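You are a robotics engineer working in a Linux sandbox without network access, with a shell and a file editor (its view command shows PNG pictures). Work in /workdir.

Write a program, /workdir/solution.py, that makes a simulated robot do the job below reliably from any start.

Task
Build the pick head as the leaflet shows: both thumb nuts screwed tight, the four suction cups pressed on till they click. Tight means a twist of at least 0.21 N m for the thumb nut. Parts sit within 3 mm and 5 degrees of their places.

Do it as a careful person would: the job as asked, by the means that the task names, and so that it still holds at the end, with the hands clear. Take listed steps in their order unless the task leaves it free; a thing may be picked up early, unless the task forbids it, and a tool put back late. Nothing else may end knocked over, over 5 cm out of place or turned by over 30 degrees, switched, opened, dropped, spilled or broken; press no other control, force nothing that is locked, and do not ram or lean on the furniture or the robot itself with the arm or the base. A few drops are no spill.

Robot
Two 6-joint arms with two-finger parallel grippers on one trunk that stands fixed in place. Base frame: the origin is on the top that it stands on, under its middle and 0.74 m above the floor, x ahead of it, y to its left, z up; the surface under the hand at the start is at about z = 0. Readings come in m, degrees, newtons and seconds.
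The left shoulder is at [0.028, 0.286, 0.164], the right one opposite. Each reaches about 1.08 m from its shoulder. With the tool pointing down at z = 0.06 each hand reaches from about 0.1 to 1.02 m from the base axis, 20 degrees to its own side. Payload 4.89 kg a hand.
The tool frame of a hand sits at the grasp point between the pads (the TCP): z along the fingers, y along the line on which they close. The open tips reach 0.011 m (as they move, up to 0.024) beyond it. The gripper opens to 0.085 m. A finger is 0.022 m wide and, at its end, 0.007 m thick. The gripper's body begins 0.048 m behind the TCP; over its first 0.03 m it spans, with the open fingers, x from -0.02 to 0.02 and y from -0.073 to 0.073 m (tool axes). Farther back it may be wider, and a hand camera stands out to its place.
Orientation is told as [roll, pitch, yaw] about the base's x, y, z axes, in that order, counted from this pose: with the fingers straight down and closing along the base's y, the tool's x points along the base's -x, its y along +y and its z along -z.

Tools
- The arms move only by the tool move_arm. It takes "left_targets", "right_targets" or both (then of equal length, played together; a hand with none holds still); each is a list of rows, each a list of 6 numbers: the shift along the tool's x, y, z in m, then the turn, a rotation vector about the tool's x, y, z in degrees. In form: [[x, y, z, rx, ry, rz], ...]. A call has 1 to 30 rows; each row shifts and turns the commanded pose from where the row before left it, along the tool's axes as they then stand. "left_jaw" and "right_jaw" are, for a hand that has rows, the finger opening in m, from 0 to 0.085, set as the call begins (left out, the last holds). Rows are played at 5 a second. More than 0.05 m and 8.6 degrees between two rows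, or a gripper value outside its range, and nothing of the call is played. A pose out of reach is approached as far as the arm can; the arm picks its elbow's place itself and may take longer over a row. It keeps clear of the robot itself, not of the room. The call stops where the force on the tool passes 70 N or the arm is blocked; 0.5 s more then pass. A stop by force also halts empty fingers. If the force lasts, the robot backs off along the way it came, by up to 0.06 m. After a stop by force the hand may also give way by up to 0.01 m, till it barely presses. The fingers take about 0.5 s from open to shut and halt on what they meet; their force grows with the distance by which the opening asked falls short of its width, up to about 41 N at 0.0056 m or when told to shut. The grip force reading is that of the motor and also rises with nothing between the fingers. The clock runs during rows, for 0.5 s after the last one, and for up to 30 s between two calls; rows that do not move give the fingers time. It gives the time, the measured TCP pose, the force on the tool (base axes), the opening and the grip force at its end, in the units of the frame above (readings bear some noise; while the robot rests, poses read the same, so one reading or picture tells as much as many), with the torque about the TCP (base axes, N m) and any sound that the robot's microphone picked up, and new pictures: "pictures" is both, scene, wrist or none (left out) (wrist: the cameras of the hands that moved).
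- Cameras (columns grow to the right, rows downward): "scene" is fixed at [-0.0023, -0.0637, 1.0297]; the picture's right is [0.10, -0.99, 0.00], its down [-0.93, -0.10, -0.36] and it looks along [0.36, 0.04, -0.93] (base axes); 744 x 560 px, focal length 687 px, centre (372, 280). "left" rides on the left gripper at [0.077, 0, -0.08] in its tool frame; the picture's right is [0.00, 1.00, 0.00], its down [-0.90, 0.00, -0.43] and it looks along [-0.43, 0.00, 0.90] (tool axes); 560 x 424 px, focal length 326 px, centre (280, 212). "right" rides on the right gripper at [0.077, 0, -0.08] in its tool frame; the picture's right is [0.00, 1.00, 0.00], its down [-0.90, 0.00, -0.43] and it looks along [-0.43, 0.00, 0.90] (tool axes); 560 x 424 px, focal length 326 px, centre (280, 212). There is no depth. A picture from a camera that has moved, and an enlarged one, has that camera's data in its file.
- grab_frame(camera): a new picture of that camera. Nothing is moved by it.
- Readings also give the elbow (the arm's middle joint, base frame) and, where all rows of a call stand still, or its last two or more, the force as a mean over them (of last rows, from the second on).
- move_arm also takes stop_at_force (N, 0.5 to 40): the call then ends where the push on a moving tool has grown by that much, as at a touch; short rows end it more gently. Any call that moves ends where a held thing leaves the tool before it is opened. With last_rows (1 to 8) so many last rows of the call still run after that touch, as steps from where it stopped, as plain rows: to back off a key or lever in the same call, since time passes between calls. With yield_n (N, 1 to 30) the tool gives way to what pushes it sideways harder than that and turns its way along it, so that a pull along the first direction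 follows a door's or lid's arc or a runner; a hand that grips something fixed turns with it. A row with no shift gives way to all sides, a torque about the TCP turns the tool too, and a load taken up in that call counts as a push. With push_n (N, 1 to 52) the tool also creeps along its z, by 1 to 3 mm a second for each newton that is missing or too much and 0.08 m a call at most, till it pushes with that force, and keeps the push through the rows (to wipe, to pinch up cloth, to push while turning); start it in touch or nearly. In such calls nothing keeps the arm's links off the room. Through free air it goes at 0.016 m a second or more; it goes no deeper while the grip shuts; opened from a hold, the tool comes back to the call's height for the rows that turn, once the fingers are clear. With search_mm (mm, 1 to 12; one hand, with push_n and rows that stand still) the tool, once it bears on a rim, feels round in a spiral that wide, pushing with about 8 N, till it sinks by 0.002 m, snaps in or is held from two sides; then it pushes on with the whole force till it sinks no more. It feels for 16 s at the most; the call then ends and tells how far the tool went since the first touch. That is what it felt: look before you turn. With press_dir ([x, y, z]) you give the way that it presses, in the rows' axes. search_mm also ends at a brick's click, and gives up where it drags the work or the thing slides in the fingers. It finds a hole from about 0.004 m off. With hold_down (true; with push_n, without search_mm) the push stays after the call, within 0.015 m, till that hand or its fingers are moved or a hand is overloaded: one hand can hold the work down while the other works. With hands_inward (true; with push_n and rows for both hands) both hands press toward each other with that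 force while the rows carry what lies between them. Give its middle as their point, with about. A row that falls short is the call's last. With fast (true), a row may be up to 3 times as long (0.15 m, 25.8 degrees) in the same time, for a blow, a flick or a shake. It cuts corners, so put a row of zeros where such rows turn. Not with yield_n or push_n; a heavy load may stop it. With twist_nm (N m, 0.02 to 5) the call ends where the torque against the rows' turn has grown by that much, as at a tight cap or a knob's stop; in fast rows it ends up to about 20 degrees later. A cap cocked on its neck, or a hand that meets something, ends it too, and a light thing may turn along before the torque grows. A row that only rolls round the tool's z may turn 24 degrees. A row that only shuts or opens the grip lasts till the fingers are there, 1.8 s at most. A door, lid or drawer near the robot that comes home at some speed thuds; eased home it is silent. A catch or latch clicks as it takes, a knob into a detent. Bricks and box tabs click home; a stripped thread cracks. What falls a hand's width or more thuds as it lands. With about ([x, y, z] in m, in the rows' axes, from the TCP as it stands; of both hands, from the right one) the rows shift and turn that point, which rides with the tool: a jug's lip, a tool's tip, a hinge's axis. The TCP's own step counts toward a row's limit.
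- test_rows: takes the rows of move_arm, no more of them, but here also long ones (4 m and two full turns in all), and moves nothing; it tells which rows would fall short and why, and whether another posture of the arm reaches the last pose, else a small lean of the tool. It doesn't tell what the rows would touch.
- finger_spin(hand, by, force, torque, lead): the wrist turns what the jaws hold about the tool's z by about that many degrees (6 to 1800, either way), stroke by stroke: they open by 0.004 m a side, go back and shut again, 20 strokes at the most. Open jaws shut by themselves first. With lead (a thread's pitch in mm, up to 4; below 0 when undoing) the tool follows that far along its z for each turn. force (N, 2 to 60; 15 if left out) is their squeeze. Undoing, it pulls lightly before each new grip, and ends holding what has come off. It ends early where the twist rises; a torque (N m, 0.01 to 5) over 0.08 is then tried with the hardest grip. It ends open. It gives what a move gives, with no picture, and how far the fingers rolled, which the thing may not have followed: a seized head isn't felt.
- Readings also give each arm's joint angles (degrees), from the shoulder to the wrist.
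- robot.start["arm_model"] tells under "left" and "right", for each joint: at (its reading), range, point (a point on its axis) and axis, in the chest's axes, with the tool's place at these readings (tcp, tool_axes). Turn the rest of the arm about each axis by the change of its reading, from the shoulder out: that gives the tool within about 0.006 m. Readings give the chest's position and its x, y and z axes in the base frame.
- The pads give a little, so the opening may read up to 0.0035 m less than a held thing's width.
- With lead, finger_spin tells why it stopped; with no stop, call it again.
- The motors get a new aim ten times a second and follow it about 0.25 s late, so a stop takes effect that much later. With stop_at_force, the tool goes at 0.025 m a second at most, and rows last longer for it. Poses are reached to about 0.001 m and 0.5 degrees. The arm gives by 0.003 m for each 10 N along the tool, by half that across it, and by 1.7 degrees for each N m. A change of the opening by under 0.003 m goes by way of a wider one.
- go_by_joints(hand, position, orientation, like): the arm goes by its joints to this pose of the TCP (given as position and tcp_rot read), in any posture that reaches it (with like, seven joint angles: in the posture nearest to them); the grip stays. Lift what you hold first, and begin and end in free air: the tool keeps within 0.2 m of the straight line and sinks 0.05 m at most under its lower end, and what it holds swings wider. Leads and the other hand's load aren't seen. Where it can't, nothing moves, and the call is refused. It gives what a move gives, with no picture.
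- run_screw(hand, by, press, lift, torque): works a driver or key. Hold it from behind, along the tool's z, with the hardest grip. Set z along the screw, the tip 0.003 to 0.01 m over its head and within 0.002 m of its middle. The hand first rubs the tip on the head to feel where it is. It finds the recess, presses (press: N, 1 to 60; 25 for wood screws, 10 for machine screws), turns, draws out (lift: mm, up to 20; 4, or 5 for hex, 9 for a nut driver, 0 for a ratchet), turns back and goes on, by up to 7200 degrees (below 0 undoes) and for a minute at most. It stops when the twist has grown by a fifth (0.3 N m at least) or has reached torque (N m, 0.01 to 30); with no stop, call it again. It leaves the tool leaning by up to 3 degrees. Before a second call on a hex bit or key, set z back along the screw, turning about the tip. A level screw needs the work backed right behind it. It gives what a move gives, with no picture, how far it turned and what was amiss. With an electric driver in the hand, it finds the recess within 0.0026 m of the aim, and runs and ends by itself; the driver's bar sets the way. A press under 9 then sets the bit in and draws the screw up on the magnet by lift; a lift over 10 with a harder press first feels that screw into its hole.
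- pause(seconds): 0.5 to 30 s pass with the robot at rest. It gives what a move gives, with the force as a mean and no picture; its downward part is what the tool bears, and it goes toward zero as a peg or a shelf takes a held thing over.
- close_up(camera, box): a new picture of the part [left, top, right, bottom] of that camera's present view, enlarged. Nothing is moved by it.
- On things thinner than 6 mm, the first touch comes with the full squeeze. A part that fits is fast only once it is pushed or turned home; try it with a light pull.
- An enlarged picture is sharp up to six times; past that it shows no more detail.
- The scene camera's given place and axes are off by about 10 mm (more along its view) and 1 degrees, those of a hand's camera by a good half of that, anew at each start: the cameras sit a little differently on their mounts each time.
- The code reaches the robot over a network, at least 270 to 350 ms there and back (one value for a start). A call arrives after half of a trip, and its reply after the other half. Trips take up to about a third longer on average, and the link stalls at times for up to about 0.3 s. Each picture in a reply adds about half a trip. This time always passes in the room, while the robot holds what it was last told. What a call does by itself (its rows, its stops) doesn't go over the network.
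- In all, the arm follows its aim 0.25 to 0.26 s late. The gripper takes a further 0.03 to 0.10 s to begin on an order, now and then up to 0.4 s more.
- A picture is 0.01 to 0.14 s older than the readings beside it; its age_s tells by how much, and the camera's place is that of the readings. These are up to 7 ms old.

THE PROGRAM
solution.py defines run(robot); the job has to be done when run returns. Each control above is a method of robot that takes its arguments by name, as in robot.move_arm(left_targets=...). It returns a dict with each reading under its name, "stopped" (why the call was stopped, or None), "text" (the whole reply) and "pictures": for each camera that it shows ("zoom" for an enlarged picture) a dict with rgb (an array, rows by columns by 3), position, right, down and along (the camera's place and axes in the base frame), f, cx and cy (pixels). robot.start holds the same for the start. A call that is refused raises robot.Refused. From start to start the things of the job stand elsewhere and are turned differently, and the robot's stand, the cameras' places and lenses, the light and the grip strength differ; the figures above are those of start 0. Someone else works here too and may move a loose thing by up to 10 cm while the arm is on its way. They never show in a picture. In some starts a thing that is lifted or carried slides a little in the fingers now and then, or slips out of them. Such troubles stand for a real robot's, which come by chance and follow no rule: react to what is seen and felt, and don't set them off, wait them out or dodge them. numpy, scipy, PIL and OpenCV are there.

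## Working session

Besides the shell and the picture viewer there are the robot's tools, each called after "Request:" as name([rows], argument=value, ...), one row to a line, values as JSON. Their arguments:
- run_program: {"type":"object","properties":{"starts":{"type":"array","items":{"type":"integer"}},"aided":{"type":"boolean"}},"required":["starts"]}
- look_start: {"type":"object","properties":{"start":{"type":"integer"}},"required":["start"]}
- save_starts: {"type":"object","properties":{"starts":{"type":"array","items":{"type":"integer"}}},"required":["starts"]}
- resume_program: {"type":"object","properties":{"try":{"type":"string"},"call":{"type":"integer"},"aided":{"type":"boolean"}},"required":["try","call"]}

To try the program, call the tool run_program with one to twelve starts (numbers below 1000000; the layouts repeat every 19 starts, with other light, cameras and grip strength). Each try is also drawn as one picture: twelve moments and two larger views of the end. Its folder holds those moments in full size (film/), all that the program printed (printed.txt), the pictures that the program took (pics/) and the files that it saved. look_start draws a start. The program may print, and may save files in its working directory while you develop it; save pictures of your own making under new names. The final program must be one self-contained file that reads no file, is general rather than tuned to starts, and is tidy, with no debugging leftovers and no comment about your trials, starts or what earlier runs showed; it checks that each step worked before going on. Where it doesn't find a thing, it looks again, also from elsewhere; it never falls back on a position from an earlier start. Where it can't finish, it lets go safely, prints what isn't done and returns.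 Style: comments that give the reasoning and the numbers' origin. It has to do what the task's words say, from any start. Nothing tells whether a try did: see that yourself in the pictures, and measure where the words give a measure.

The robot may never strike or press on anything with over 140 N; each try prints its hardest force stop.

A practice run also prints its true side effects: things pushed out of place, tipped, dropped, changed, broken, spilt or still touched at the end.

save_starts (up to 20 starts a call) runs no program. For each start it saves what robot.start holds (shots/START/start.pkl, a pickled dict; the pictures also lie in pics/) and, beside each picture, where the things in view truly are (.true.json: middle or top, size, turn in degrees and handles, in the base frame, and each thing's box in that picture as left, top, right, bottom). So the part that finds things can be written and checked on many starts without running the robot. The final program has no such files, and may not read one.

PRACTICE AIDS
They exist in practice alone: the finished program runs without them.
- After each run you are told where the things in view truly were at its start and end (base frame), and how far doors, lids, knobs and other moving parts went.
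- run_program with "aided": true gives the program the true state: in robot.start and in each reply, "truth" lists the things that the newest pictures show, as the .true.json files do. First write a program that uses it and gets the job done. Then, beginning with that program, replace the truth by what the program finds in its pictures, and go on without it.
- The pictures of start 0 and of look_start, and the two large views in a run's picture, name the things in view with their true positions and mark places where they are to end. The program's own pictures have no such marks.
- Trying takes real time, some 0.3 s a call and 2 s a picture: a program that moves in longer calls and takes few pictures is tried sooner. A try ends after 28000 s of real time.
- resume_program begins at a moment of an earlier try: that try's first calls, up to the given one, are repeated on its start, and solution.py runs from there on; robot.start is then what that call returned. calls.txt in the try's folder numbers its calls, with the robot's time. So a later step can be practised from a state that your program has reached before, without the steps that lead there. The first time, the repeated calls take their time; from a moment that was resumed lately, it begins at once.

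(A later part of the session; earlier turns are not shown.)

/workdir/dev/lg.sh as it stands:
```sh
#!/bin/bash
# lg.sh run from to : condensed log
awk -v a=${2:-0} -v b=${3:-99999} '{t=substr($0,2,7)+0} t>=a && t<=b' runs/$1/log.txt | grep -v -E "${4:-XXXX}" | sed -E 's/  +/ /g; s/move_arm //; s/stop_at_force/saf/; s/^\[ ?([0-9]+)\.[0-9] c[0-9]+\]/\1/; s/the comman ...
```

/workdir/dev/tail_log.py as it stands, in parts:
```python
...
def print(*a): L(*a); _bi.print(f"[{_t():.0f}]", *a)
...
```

Request:
run_program(starts=[344,486,1001,1102,1203,1304,1405,1506,1607,1708,1809,1910])

```text
start 344: the program ran to its end; ended at 1037 s after 362 calls; force stops 0; side effects: none; picture: runs/031_start344/film.png
truly, at the start (base frame, m): guide bush middle [0.379, 0.241, 0.014], turned 104.0 degrees; nozzle stem middle [0.086, 0.051, 0.029], turned 146.0 degrees; guide bush middle [0.206, 0.204, 0.014], turned 49.0 degrees; nozzle stem middle [0.141, 0.143, 0.029], turned -75.0 degrees; guide bush middle [0.216, 0.156, 0.014], turned -143.0 degrees; nozzle stem middle [0.193, 0.043, 0.029], turned 38.0 degrees; guide bush middle [0.388, 0.068, 0.014], turned -56.0 degrees; nozzle stem middle [0.452, 0.101, 0.029], turned -95.0 degrees; keeper plate middle [0.378, -0.082, 0.018], turned -100.0 degrees; suction cup middle [0.464, 0.031, 0.009], turned -176.0 degrees; suction cup middle [0.158, -0.172, 0.009], turned 177.0 degrees; suction cup middle [0.171, -0.26, 0.009], turned 12.0 degrees; suction cup middle [0.446, -0.237, 0.009], turned 19.0 degrees; thumb nut middle [0.512, -0.346, 0.007], turned -78.0 degrees; thumb nut middle [0.137, -0.303, 0.007], turned 1.0 degrees; leaflet middle [0.611, -0.025, 0.133], turned -92.0 degrees
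truly, at the end (base frame, m): nozzle stem middle [0.278, -0.15, 0.049], turned 92.0 degrees; nozzle stem middle [0.279, -0.113, 0.049], turned -134.0 degrees; nozzle stem middle [0.278, -0.041, 0.049], turned -2.0 degrees; nozzle stem middle [0.278, -0.078, 0.049], turned -44.0 degrees; keeper plate middle [0.278, -0.095, 0.053], turned -90.0 degrees; suction cup middle [0.278, -0.041, 0.081], turned -156.0 degrees; suction cup middle [0.278, -0.15, 0.081], turned -163.0 degrees; suction cup middle [0.279, -0.113, 0.081], turned 49.0 degrees; suction cup middle [0.278, -0.078, 0.081], turned -18.0 degrees; thumb nut middle [0.278, 0.005, 0.064], turned -139.0 degrees; thumb nut middle [0.279, -0.195, 0.064], turned 13.0 degrees
[1036] the pick head is built
[1036] fitted 15 real 1409 cpu 96 calls 362

start 486: the program ran to its end; ended at 967 s after 341 calls; force stops 0; side effects: none; picture: runs/031_start486/film.png
truly, at the start (base frame, m): guide bush middle [0.199, 0.294, 0.014], turned -111.0 degrees; nozzle stem middle [0.406, 0.151, 0.029], turned -43.0 degrees; guide bush middle [0.446, 0.071, 0.014], turned -44.0 degrees; nozzle stem middle [0.11, 0.181, 0.029], turned -24.0 degrees; guide bush middle [0.224, 0.158, 0.014], turned 57.0 degrees; nozzle stem middle [0.284, 0.216, 0.036], turned 162.0 degrees; guide bush middle [0.236, 0.395, 0.014], turned -29.0 degrees; nozzle stem middle [0.393, 0.201, 0.029], turned 145.0 degrees; keeper plate middle [0.38, -0.032, 0.018], turned -89.0 degrees; suction cup middle [0.47, -0.224, 0.009], turned -174.0 degrees; suction cup middle [0.556, -0.252, 0.009], turned -4.0 degrees; thumb nut middle [0.153, 0.051, 0.007], turned -92.0 degrees; thumb nut middle [0.135, -0.084, 0.007],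 turned -138.0 degrees; leaflet middle [0.593, 0.015, 0.133], turned -92.0 degrees; red plug-in card middle [0.39, 0.478, 0.028], turned 0.0 degrees; heat sink middle [0.343, 0.46, 0.018], turned -90.0 degrees
truly, at the end (base frame, m): guide bush middle [0.279, -0.013, 0.032], turned -159.0 degrees; nozzle stem middle [0.279, 0.059, 0.049], turned -91.0 degrees; guide bush middle [0.278, 0.022, 0.032], turned -35.0 degrees; guide bush middle [0.279, 0.059, 0.032], turned 22.0 degrees; nozzle stem middle [0.278, 0.022, 0.049], turned 91.0 degrees; guide bush middle [0.278, -0.049, 0.032], turned -58.0 degrees; nozzle stem middle [0.279, -0.013, 0.049], turned 117.0 degrees; keeper plate middle [0.278, 0.005, 0.053], turned -90.0 degrees; suction cup middle [0.279, -0.013, 0.081], turned 17.0 degrees; suction cup middle [0.278, -0.049, 0.081], turned 165.0 degrees; suction cup middle [0.278, 0.022, 0.081], turned 1.0 degrees; suction cup middle [0.279, 0.059, 0.081], turned 169.0 degrees; thumb nut middle [0.279, 0.105, 0.064], turned -108.0 degrees; thumb nut middle [0.278, -0.095, 0.064], turned -153.0 degrees
[966] the pick head is built
[966] fitted 15 real 1367 cpu 91 calls 341

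start 1001: the program ran to its end; ended at 1049 s after 333 calls; force stops 0; side effects: none; picture: runs/031_start1001/film.png
truly, at the start (base frame, m): guide bush middle [0.187, 0.189, 0.014], turned 105.0 degrees; nozzle stem middle [0.426, 0.177, 0.029], turned -45.0 degrees; guide bush middle [0.446, 0.128, 0.014], turned 53.0 degrees; nozzle stem middle [0.483, 0.22, 0.029], turned -3.0 degrees; guide bush middle [0.17, -0.028, 0.014], turned -124.0 degrees; nozzle stem middle [0.376, 0.186, 0.029], turned 37.0 degrees; guide bush middle [0.371, 0.325, 0.014], turned -57.0 degrees; nozzle stem middle [0.145, 0.273, 0.029], turned 146.0 degrees; keeper plate middle [0.42, -0.018, 0.018], turned -89.0 degrees; suction cup middle [0.442, -0.179, 0.009], turned -116.0 degrees; suction cup middle [0.165, 0.011, 0.009], turned -88.0 degrees; suction cup middle [0.355, 0.022, 0.009], turned 33.0 degrees; suction cup middle [0.163, -0.111, 0.009], turned -6.0 degrees; thumb nut middle [0.32, -0.38, 0.007], turned -176.0 degrees; leaflet middle [0.611, -0.072, 0.133], turned -88.0 degrees; plate rest middle [0.42, -0.018, 0.007], turned -89.0 degrees
truly, at the end (base frame, m): nozzle stem middle [0.278, 0.025, 0.049], turned -2.0 degrees; nozzle stem middle [0.277, 0.06, 0.049], turned 12.0 degrees; nozzle stem middle [0.278, -0.048, 0.049], turned 62.0 degrees; keeper plate middle [0.278, 0.007, 0.053], turned -90.0 degrees; suction cup middle [0.277, 0.06, 0.081], turned -48.0 degrees; suction cup middle [0.278, -0.048, 0.081], turned -94.0 degrees; suction cup middle [0.277, -0.012, 0.081], turned 40.0 degrees; suction cup middle [0.278, 0.025, 0.081], turned 29.0 degrees; thumb nut middle [0.277, 0.106, 0.064], turned 116.0 degrees; thumb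 nut middle [0.278, -0.094, 0.064], turned 143.0 degrees
[1048] the pick head is built
[1048] fitted 15 real 1475 cpu 70 calls 333

start 1102: the program ran to its end; ended at 964 s after 346 calls; force stops 0; side effects: none; picture: runs/031_start1102/film.png
truly, at the start (base frame, m): guide bush middle [0.195, 0.002, 0.014], turned 56.0 degrees; nozzle stem middle [0.228, 0.29, 0.029], turned -147.0 degrees; guide bush middle [0.178, 0.147, 0.014], turned -33.0 degrees; nozzle stem middle [0.5, 0.159, 0.029], turned 69.0 degrees; guide bush middle [0.303, 0.293, 0.014], turned 41.0 degrees; nozzle stem middle [0.114, 0.036, 0.029], turned 57.0 degrees; guide bush middle [0.45, 0.153, 0.014], turned -39.0 degrees; nozzle stem middle [0.395, 0.142, 0.029], turned -65.0 degrees; keeper plate middle [0.409, -0.023, 0.018], turned -81.0 degrees; suction cup middle [0.425, -0.208, 0.009], turned -87.0 degrees; suction cup middle [0.417, -0.247, 0.009], turned 72.0 degrees; suction cup middle [0.35, -0.049, 0.009], turned -101.0 degrees; suction cup middle [0.377, -0.175, 0.009], turned 146.0 degrees; thumb nut middle [0.201, -0.318, 0.007], turned -75.0 degrees; thumb nut middle [0.425, -0.375, 0.007], turned 33.0 degrees; leaflet middle [0.616, -0.109, 0.133], turned -94.0 degrees
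truly, at the end (base frame, m): guide bush middle [0.278, -0.041, 0.032], turned 71.0 degrees; nozzle stem middle [0.276, -0.149, 0.049], turned 157.0 degrees; guide bush middle [0.278, -0.077, 0.032], turned -83.0 degrees; nozzle stem middle [0.277, -0.113, 0.049], turned 140.0 degrees; nozzle stem middle [0.278, -0.041, 0.049], turned 69.0 degrees; nozzle stem middle [0.278, -0.077, 0.049], turned -118.0 degrees; keeper plate middle [0.277, -0.095, 0.053], turned -91.0 degrees; suction cup middle [0.277, -0.113, 0.081], turned -67.0 degrees; suction cup middle [0.278, -0.077, 0.081], turned 62.0 degrees; suction cup middle [0.278, -0.041, 0.081], turned -107.0 degrees; suction cup middle [0.276, -0.149, 0.081], turned -177.0 degrees; thumb nut middle [0.276, -0.196, 0.064], turned -99.0 degrees; thumb nut middle [0.279, 0.004, 0.064], turned 111.0 degrees
[964] the pick head is built
[964] fitted 15 real 1311 cpu 78 calls 346

start 1203: the program ran to its end; ended at 945 s after 327 calls; force stops 0; side effects: none; picture: runs/031_start1203/film.png
truly, at the start (base frame, m): guide bush middle [0.314, 0.316, 0.014], turned 129.0 degrees; nozzle stem middle [0.46, 0.222, 0.029], turned 36.0 degrees; guide bush middle [0.159, 0.122, 0.014], turned -63.0 degrees; nozzle stem middle [0.412, 0.137, 0.029], turned -153.0 degrees; guide bush middle [0.257, 0.296, 0.014], turned -83.0 degrees; nozzle stem middle [0.138, 0.064, 0.029], turned -18.0 degrees; guide bush middle [0.142, -0.092, 0.014], turned 138.0 degrees; nozzle stem middle [0.237, 0.102, 0.029], turned 78.0 degrees; keeper plate middle [0.397, -0.046, 0.018], turned -94.0 degrees; suction cup middle [0.23, -0.314, 0.019], turned 177.0 degrees; suction cup middle [0.39, -0.228, 0.009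], turned 58.0 degrees; suction cup middle [0.258, -0.281, 0.019], turned 102.0 degrees; thumb nut middle [0.414, -0.408, 0.007], turned 134.0 degrees; thumb nut middle [0.096, -0.24, 0.007], turned -95.0 degrees; leaflet middle [0.547, -0.069, 0.133], turned -91.0 degrees; plate rest middle [0.397, -0.046, 0.007], turned -94.0 degrees
truly, at the end (base frame, m): nozzle stem middle [0.228, -0.099, 0.049], turned -87.0 degrees; nozzle stem middle [0.229, -0.064, 0.049], turned -132.0 degrees; nozzle stem middle [0.229, 0.008, 0.049], turned -33.0 degrees; nozzle stem middle [0.229, -0.027, 0.049], turned 55.0 degrees; keeper plate middle [0.229, -0.045, 0.053], turned -90.0 degrees; suction cup middle [0.229, 0.008, 0.081], turned 29.0 degrees; suction cup middle [0.229, -0.027, 0.081], turned 178.0 degrees; suction cup middle [0.228, -0.099, 0.081], turned 34.0 degrees; suction cup middle [0.229, -0.064, 0.081], turned 72.0 degrees; thumb nut middle [0.229, 0.054, 0.064], turned -126.0 degrees; thumb nut middle [0.228, -0.146, 0.064], turned -85.0 degrees
[945] the pick head is built
[945] fitted 15 real 1349 cpu 75 calls 327

start 1304: the program ran to its end; ended at 1009 s after 357 calls; force stops 0; side effects: none; picture: runs/031_start1304/film.png
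truly, at the start (base frame, m): guide bush middle [0.366, 0.177, 0.014], turned 103.0 degrees; nozzle stem middle [0.514, 0.199, 0.029], turned -14.0 degrees; guide bush middle [0.372, 0.242, 0.014], turned -171.0 degrees; nozzle stem middle [0.237, 0.332, 0.029], turned 121.0 degrees; guide bush middle [0.37, 0.289, 0.014], turned -64.0 degrees; nozzle stem middle [0.183, -0.026, 0.029], turned 149.0 degrees; guide bush middle [0.193, -0.149, 0.014], turned -89.0 degrees; nozzle stem middle [0.146, 0.244, 0.029], turned 43.0 degrees; keeper plate middle [0.423, 0.012, 0.018], turned -96.0 degrees; suction cup middle [0.356, 0.063, 0.009], turned -96.0 degrees; suction cup middle [0.134, -0.024, 0.009], turned 1.0 degrees; suction cup middle [0.38, -0.433, 0.009], turned -90.0 degrees; suction cup middle [0.205, -0.356, 0.009], turned -55.0 degrees; thumb nut middle [0.151, -0.334, 0.007], turned 180.0 degrees; thumb nut middle [0.435, -0.346, 0.007], turned 61.0 degrees; leaflet middle [0.595, -0.137, 0.133], turned -83.0 degrees
truly, at the end (base frame, m): nozzle stem middle [0.278, -0.063, 0.049], turned -27.0 degrees; nozzle stem middle [0.278, -0.098, 0.049], turned 3.0 degrees; nozzle stem middle [0.277, 0.01, 0.049], turned 139.0 degrees; nozzle stem middle [0.278, -0.027, 0.049], turned -28.0 degrees; keeper plate middle [0.278, -0.045, 0.053], turned -90.0 degrees; suction cup middle [0.277, 0.01, 0.081], turned -89.0 degrees; suction cup middle [0.278, -0.027, 0.081], turned -39.0 degrees; suction cup middle [0.278, -0.098, 0.081], turned -140.0 degrees; suction cup middle [0.278, -0.063, 0.081], turned -63.0 degrees; thumb nut middle [0.277, 0.056, 0.064], turned -101.0 degrees; thumb nut middle [0.279, -0.144, 0.064], turned -15.0 degrees
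[434] setback: the keeper plate has left the fingers
[1009] the pick head is built
[1009] fitted 15 real 1365 cpu 89 calls 357

start 1405: the program ran to its end; ended at 1208 s after 432 calls; force stops 0; side effects: none; picture: runs/031_start1405/film.png
truly, at the start (base frame, m): guide bush middle [0.22, 0.115, 0.014], turned -166.0 degrees; nozzle stem middle [0.341, 0.361, 0.01], turned 34.0 degrees; guide bush middle [0.199, -0.054, 0.014], turned 113.0 degrees; nozzle stem middle [0.13, 0.096, 0.029], turned -105.0 degrees; guide bush middle [0.346, -0.101, 0.014], turned -68.0 degrees; nozzle stem middle [0.38, 0.153, 0.029], turned -78.0 degrees; guide bush middle [0.435, 0.196, 0.014], turned 123.0 degrees; nozzle stem middle [0.15, 0.288, 0.029], turned 53.0 degrees; keeper plate middle [0.434, -0.029, 0.018], turned -104.0 degrees; suction cup middle [0.147, -0.192, 0.009], turned 82.0 degrees; suction cup middle [0.173, -0.429, 0.009], turned -58.0 degrees; suction cup middle [0.157, -0.138, 0.009], turned 21.0 degrees; thumb nut middle [0.431, -0.223, 0.007], turned -58.0 degrees; thumb nut middle [0.373, -0.247, 0.007], turned -79.0 degrees; leaflet middle [0.616, -0.037, 0.133], turned -86.0 degrees; plate rest middle [0.434, -0.029, 0.007], turned -104.0 degrees
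truly, at the end (base frame, m): nozzle stem middle [0.278, -0.099, 0.049], turned 120.0 degrees; nozzle stem middle [0.278, 0.009, 0.049], turned -63.0 degrees; nozzle stem middle [0.278, -0.027, 0.049], turned -160.0 degrees; nozzle stem middle [0.278, -0.064, 0.049], turned 87.0 degrees; keeper plate middle [0.278, -0.045, 0.053], turned -91.0 degrees; suction cup middle [0.278, -0.064, 0.081], turned 112.0 degrees; suction cup middle [0.278, 0.009, 0.081], turned -122.0 degrees; suction cup middle [0.278, -0.099, 0.081], turned 23.0 degrees; suction cup middle [0.278, -0.027, 0.081], turned 46.0 degrees; thumb nut middle [0.278, 0.055, 0.064], turned -111.0 degrees; thumb nut middle [0.277, -0.145, 0.064], turned -114.0 degrees
[1066] setback: the right arm fell short
[1108] setback: the suction cup didn't go in
[1130] setback: the suction cup didn't go in
[1152] setback: the suction cup didn't go in
[1208] the pick head is built
[1208] fitted 15 real 1659 cpu 105 calls 432

start 1506: the program ran to its end; ended at 1174 s after 346 calls; force stops 0; side effects: none; picture: runs/031_start1506/film.png
truly, at the start (base frame, m): guide bush middle [0.374, 0.034, 0.014], turned 97.0 degrees; nozzle stem middle [0.126, 0.037, 0.029], turned -29.0 degrees; guide bush middle [0.419, -0.071, 0.014], turned -164.0 degrees; nozzle stem middle [0.396, 0.108, 0.029], turned 35.0 degrees; guide bush middle [0.396, -0.135, 0.014], turned 36.0 degrees; guide bush middle [0.451, -0.266, 0.014], turned -177.0 degrees; nozzle stem middle [0.139, -0.132, 0.029], turned -91.0 degrees; keeper plate middle [0.4, -0.295, 0.018], turned -90.0 degrees; suction cup middle [0.358, -0.4, 0.009], turned 167.0 degrees; suction cup middle [0.322, -0.438, 0.009], turned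 -127.0 degrees; suction cup middle [0.399, -0.499, 0.009], turned -164.0 degrees; thumb nut middle [0.301, -0.712, 0.007], turned 146.0 degrees; thumb nut middle [0.449, -0.459, 0.007], turned -69.0 degrees; leaflet middle [0.6, -0.25, 0.133], turned -91.0 degrees; nozzle rack middle [0.295, -0.05, 0.016], turned -90.0 degrees; peg board middle [0.295, -0.54, 0.008], turned -90.0 degrees
truly, at the end (base frame, m): guide bush middle [0.275, -0.349, 0.032], turned 47.0 degrees; nozzle stem middle [0.277, -0.277, 0.049], turned 31.0 degrees; guide bush middle [0.276, -0.313, 0.032], turned -121.0 degrees; nozzle stem middle [0.276, -0.313, 0.049], turned 38.0 degrees; guide bush middle [0.277, -0.241, 0.032], turned 34.0 degrees; nozzle stem middle [0.275, -0.349, 0.049], turned -174.0 degrees; guide bush middle [0.277, -0.277, 0.032], turned 160.0 degrees; nozzle stem middle [0.277, -0.241, 0.049], turned -47.0 degrees; keeper plate middle [0.276, -0.295, 0.053], turned -91.0 degrees; suction cup middle [0.276, -0.313, 0.081], turned -152.0 degrees; suction cup middle [0.275, -0.349, 0.081], turned -142.0 degrees; suction cup middle [0.277, -0.241, 0.081], turned 29.0 degrees; suction cup middle [0.277, -0.277, 0.081], turned -84.0 degrees; thumb nut middle [0.278, -0.195, 0.064], turned -134.0 degrees; thumb nut middle [0.274, -0.395, 0.064], turned -91.0 degrees
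[1173] the pick head is built
[1173] fitted 15 real 1650 cpu 101 calls 346

start 1607: the program ran to its end; ended at 1062 s after 387 calls; force stops 0; side effects: none; picture: runs/031_start1607/film.png
truly, at the start (base frame, m): guide bush middle [0.199, 0.294, 0.014], turned -111.0 degrees; nozzle stem middle [0.406, 0.151, 0.029], turned -43.0 degrees; guide bush middle [0.446, 0.071, 0.014], turned -44.0 degrees; nozzle stem middle [0.11, 0.181, 0.029], turned -24.0 degrees; guide bush middle [0.224, 0.158, 0.014], turned 57.0 degrees; nozzle stem middle [0.284, 0.216, 0.036], turned 162.0 degrees; guide bush middle [0.236, 0.395, 0.014], turned -29.0 degrees; nozzle stem middle [0.393, 0.201, 0.029], turned 145.0 degrees; keeper plate middle [0.38, -0.032, 0.018], turned -89.0 degrees; suction cup middle [0.47, -0.224, 0.009], turned -174.0 degrees; suction cup middle [0.556, -0.252, 0.009], turned -4.0 degrees; thumb nut middle [0.153, 0.051, 0.007], turned -92.0 degrees; thumb nut middle [0.135, -0.084, 0.007], turned -138.0 degrees; leaflet middle [0.592, 0.021, 0.133], turned -92.0 degrees; red plug-in card middle [0.39, 0.478, 0.028], turned 0.0 degrees; yellow plug-in card middle [0.39, 0.562, 0.028], turned 0.0 degrees
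truly, at the end (base frame, m): nozzle stem middle [0.278, 0.059, 0.049], turned -40.0 degrees; nozzle stem middle [0.278, -0.049, 0.049], turned -108.0 degrees; nozzle stem middle [0.278, 0.023, 0.049], turned -178.0 degrees; nozzle stem middle [0.278, -0.013, 0.049], turned -177.0 degrees; keeper plate middle [0.278, 0.005, 0.053], turned -90.0 degrees; suction cup middle [0.278, -0.013, 0.081], turned 147.0 degrees; suction cup middle [0.278, -0.049, 0.081], turned -121.0 degrees; suction cup middle [0.278, 0.023, 0.081], turned 77.0 degrees; suction cup middle [0.278, 0.059, 0.081], turned 158.0 degrees; thumb nut middle [0.278, 0.105, 0.064], turned -119.0 degrees; thumb nut middle [0.278, -0.095, 0.064], turned 94.0 degrees
[234] setback: the guide bush has left the fingers
[478] setback: the thumb nut has left the fingers
[1062] the pick head is built
[1062] fitted 15 real 1437 cpu 82 calls 387

start 1708: the program ran to its end; ended at 1396 s after 458 calls; force stops 0; side effects: none; picture: runs/031_start1708/film.png
truly, at the start (base frame, m): guide bush middle [0.33, 0.401, 0.014], turned 90.0 degrees; nozzle stem middle [0.123, 0.228, 0.029], turned -117.0 degrees; guide bush middle [0.43, 0.284, 0.014], turned 57.0 degrees; nozzle stem middle [0.145, 0.183, 0.029], turned -57.0 degrees; nozzle stem middle [0.383, 0.247, 0.029], turned -137.0 degrees; guide bush middle [0.419, 0.196, 0.014], turned 121.0 degrees; nozzle stem middle [0.246, 0.393, 0.029], turned -54.0 degrees; keeper plate middle [0.418, 0.042, 0.018], turned -100.0 degrees; suction cup middle [0.109, -0.006, 0.009], turned -78.0 degrees; suction cup middle [0.188, -0.2, 0.009], turned 34.0 degrees; suction cup middle [0.178, -0.161, 0.009], turned -161.0 degrees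; suction cup middle [0.453, -0.124, 0.009], turned 80.0 degrees; thumb nut middle [0.416, -0.34, 0.007], turned -174.0 degrees; thumb nut middle [0.169, -0.352, 0.007], turned -70.0 degrees; leaflet middle [0.6, 0.077, 0.133], turned -87.0 degrees; leaflet middle [0.574, 0.775, 0.133], turned -90.0 degrees
truly, at the end (base frame, m): nozzle stem middle [0.279, -0.012, 0.049], turned -133.0 degrees; nozzle stem middle [0.279, 0.023, 0.049], turned -166.0 degrees; nozzle stem middle [0.279, -0.049, 0.049], turned 133.0 degrees; keeper plate middle [0.278, 0.006, 0.053], turned -90.0 degrees; suction cup middle [0.279, -0.012, 0.081], turned 5.0 degrees; suction cup middle [0.278, 0.059, 0.081], turned 126.0 degrees; suction cup middle [0.279, -0.049, 0.081], turned -156.0 degrees; suction cup middle [0.279, 0.023, 0.081], turned 83.0 degrees; thumb nut middle [0.278, -0.095, 0.064], turned 176.0 degrees
[245] setback: the guide bush has left the fingers
[696] setback: the fingers didn't get the thumb nut
[766] setback: the left arm fell short
[820] setback: the left arm fell short
[1396] the pick head is built
[1396] fitted 15 real 1870 cpu 187 calls 458

start 1809: the program ran to its end; ended at 1038 s after 366 calls; force stops 0; side effects: none; picture: runs/031_start1809/film.png
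truly, at the start (base frame, m): guide bush middle [0.17, 0.288, 0.014], turned -99.0 degrees; nozzle stem middle [0.321, 0.206, 0.029], turned -152.0 degrees; guide bush middle [0.148, 0.012, 0.014], turned 131.0 degrees; nozzle stem middle [0.364, 0.297, 0.008], turned 121.0 degrees; guide bush middle [0.351, 0.247, 0.014], turned 104.0 degrees; nozzle stem middle [0.343, 0.402, 0.029], turned -180.0 degrees; nozzle stem middle [0.139, 0.101, 0.029], turned -26.0 degrees; keeper plate middle [0.369, 0.042, 0.018], turned -79.0 degrees; suction cup middle [0.11, -0.163, 0.009], turned -123.0 degrees; suction cup middle [0.145, -0.118, 0.009], turned 62.0 degrees; suction cup middle [0.314, -0.108, 0.009], turned 128.0 degrees; suction cup middle [0.371, -0.15, 0.009], turned -63.0 degrees; thumb nut middle [0.065, -0.278, 0.007], turned 41.0 degrees; thumb nut middle [0.117, -0.233, 0.007], turned -95.0 degrees; yellow plug-in card middle [0.34, 0.562, 0.028], turned 0.0 degrees; red plug-in card middle [0.34, 0.478, 0.028], turned 0.0 degrees
truly, at the end (base frame, m): nozzle stem middle [0.228, 0.024, 0.049], turned 151.0 degrees; guide bush middle [0.227, 0.06, 0.032], turned 119.0 degrees; nozzle stem middle [0.229, -0.048, 0.049], turned -134.0 degrees; guide bush middle [0.228, 0.024, 0.032], turned 41.0 degrees; nozzle stem middle [0.229, -0.012, 0.049], turned 20.0 degrees; nozzle stem middle [0.227, 0.06, 0.049], turned -28.0 degrees; keeper plate middle [0.228, 0.006, 0.053], turned -89.0 degrees; suction cup middle [0.227, 0.06, 0.081], turned -55.0 degrees; suction cup middle [0.229, -0.012, 0.081], turned 57.0 degrees; suction cup middle [0.229, -0.048, 0.081], turned 106.0 degrees; suction cup middle [0.228, 0.024, 0.081], turned -116.0 degrees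; thumb nut middle [0.227, 0.106, 0.064], turned -2.0 degrees; thumb nut middle [0.23, -0.094, 0.064], turned -126.0 degrees
[1038] the pick head is built
[1038] fitted 15 real 1422 cpu 82 calls 366

start 1910: the program ran to its end; ended at 1473 s after 552 calls; force stops 0; side effects: none; picture: runs/031_start1910/film.png
truly, at the start (base frame, m): guide bush middle [0.369, 0.214, 0.014], turned -52.0 degrees; nozzle stem middle [0.48, 0.193, 0.029], turned -176.0 degrees; guide bush middle [0.399, 0.149, 0.014], turned 83.0 degrees; nozzle stem middle [0.142, 0.216, 0.029], turned 144.0 degrees; guide bush middle [0.219, 0.193, 0.014], turned 27.0 degrees; nozzle stem middle [0.352, 0.121, 0.008], turned 104.0 degrees; guide bush middle [0.453, 0.242, 0.014], turned -12.0 degrees; nozzle stem middle [0.203, -0.015, 0.029], turned -121.0 degrees; keeper plate middle [0.4, 0.005, 0.018], turned -90.0 degrees; suction cup middle [0.442, 0.0, 0.009], turned -115.0 degrees; suction cup middle [0.351, 0.063, 0.009], turned 176.0 degrees; suction cup middle [0.107, -0.14, 0.009], turned -9.0 degrees; thumb nut middle [0.396, -0.178, 0.007], turned 136.0 degrees; thumb nut middle [0.098, -0.083, 0.007], turned 66.0 degrees; leaflet middle [0.59, -0.059, 0.133], turned -96.0 degrees; plate rest middle [0.4, 0.005, 0.007], turned -90.0 degrees
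truly, at the end (base frame, m): nozzle stem middle [0.277, 0.024, 0.049], turned -138.0 degrees; nozzle stem middle [0.277, 0.06, 0.049], turned 164.0 degrees; nozzle stem middle [0.279, -0.012, 0.049], turned -74.0 degrees; nozzle stem middle [0.278, -0.048, 0.049], turned -104.0 degrees; keeper plate middle [0.278, 0.006, 0.053], turned -89.0 degrees; suction cup middle [0.279, -0.012, 0.081], turned -78.0 degrees; suction cup middle [0.277, 0.06, 0.081], turned -163.0 degrees; suction cup middle [0.277, 0.024, 0.081], turned 14.0 degrees; suction cup middle [0.278, -0.048, 0.081], turned 55.0 degrees; thumb nut middle [0.277, 0.106, 0.064], turned 148.0 degrees; thumb nut middle [0.279, -0.094, 0.064], turned 35.0 degrees
[192] setback: the fingers didn't get the guide bush
[515] setback: the nozzle stem has left the fingers
[569] setback: the nozzle stem has left the fingers
[629] setback: the nozzle stem has left the fingers
[699] setback: the nozzle stem has left the fingers
[1473] the pick head is built
[1473] fitted 15 real 1919 cpu 163 calls 552
```

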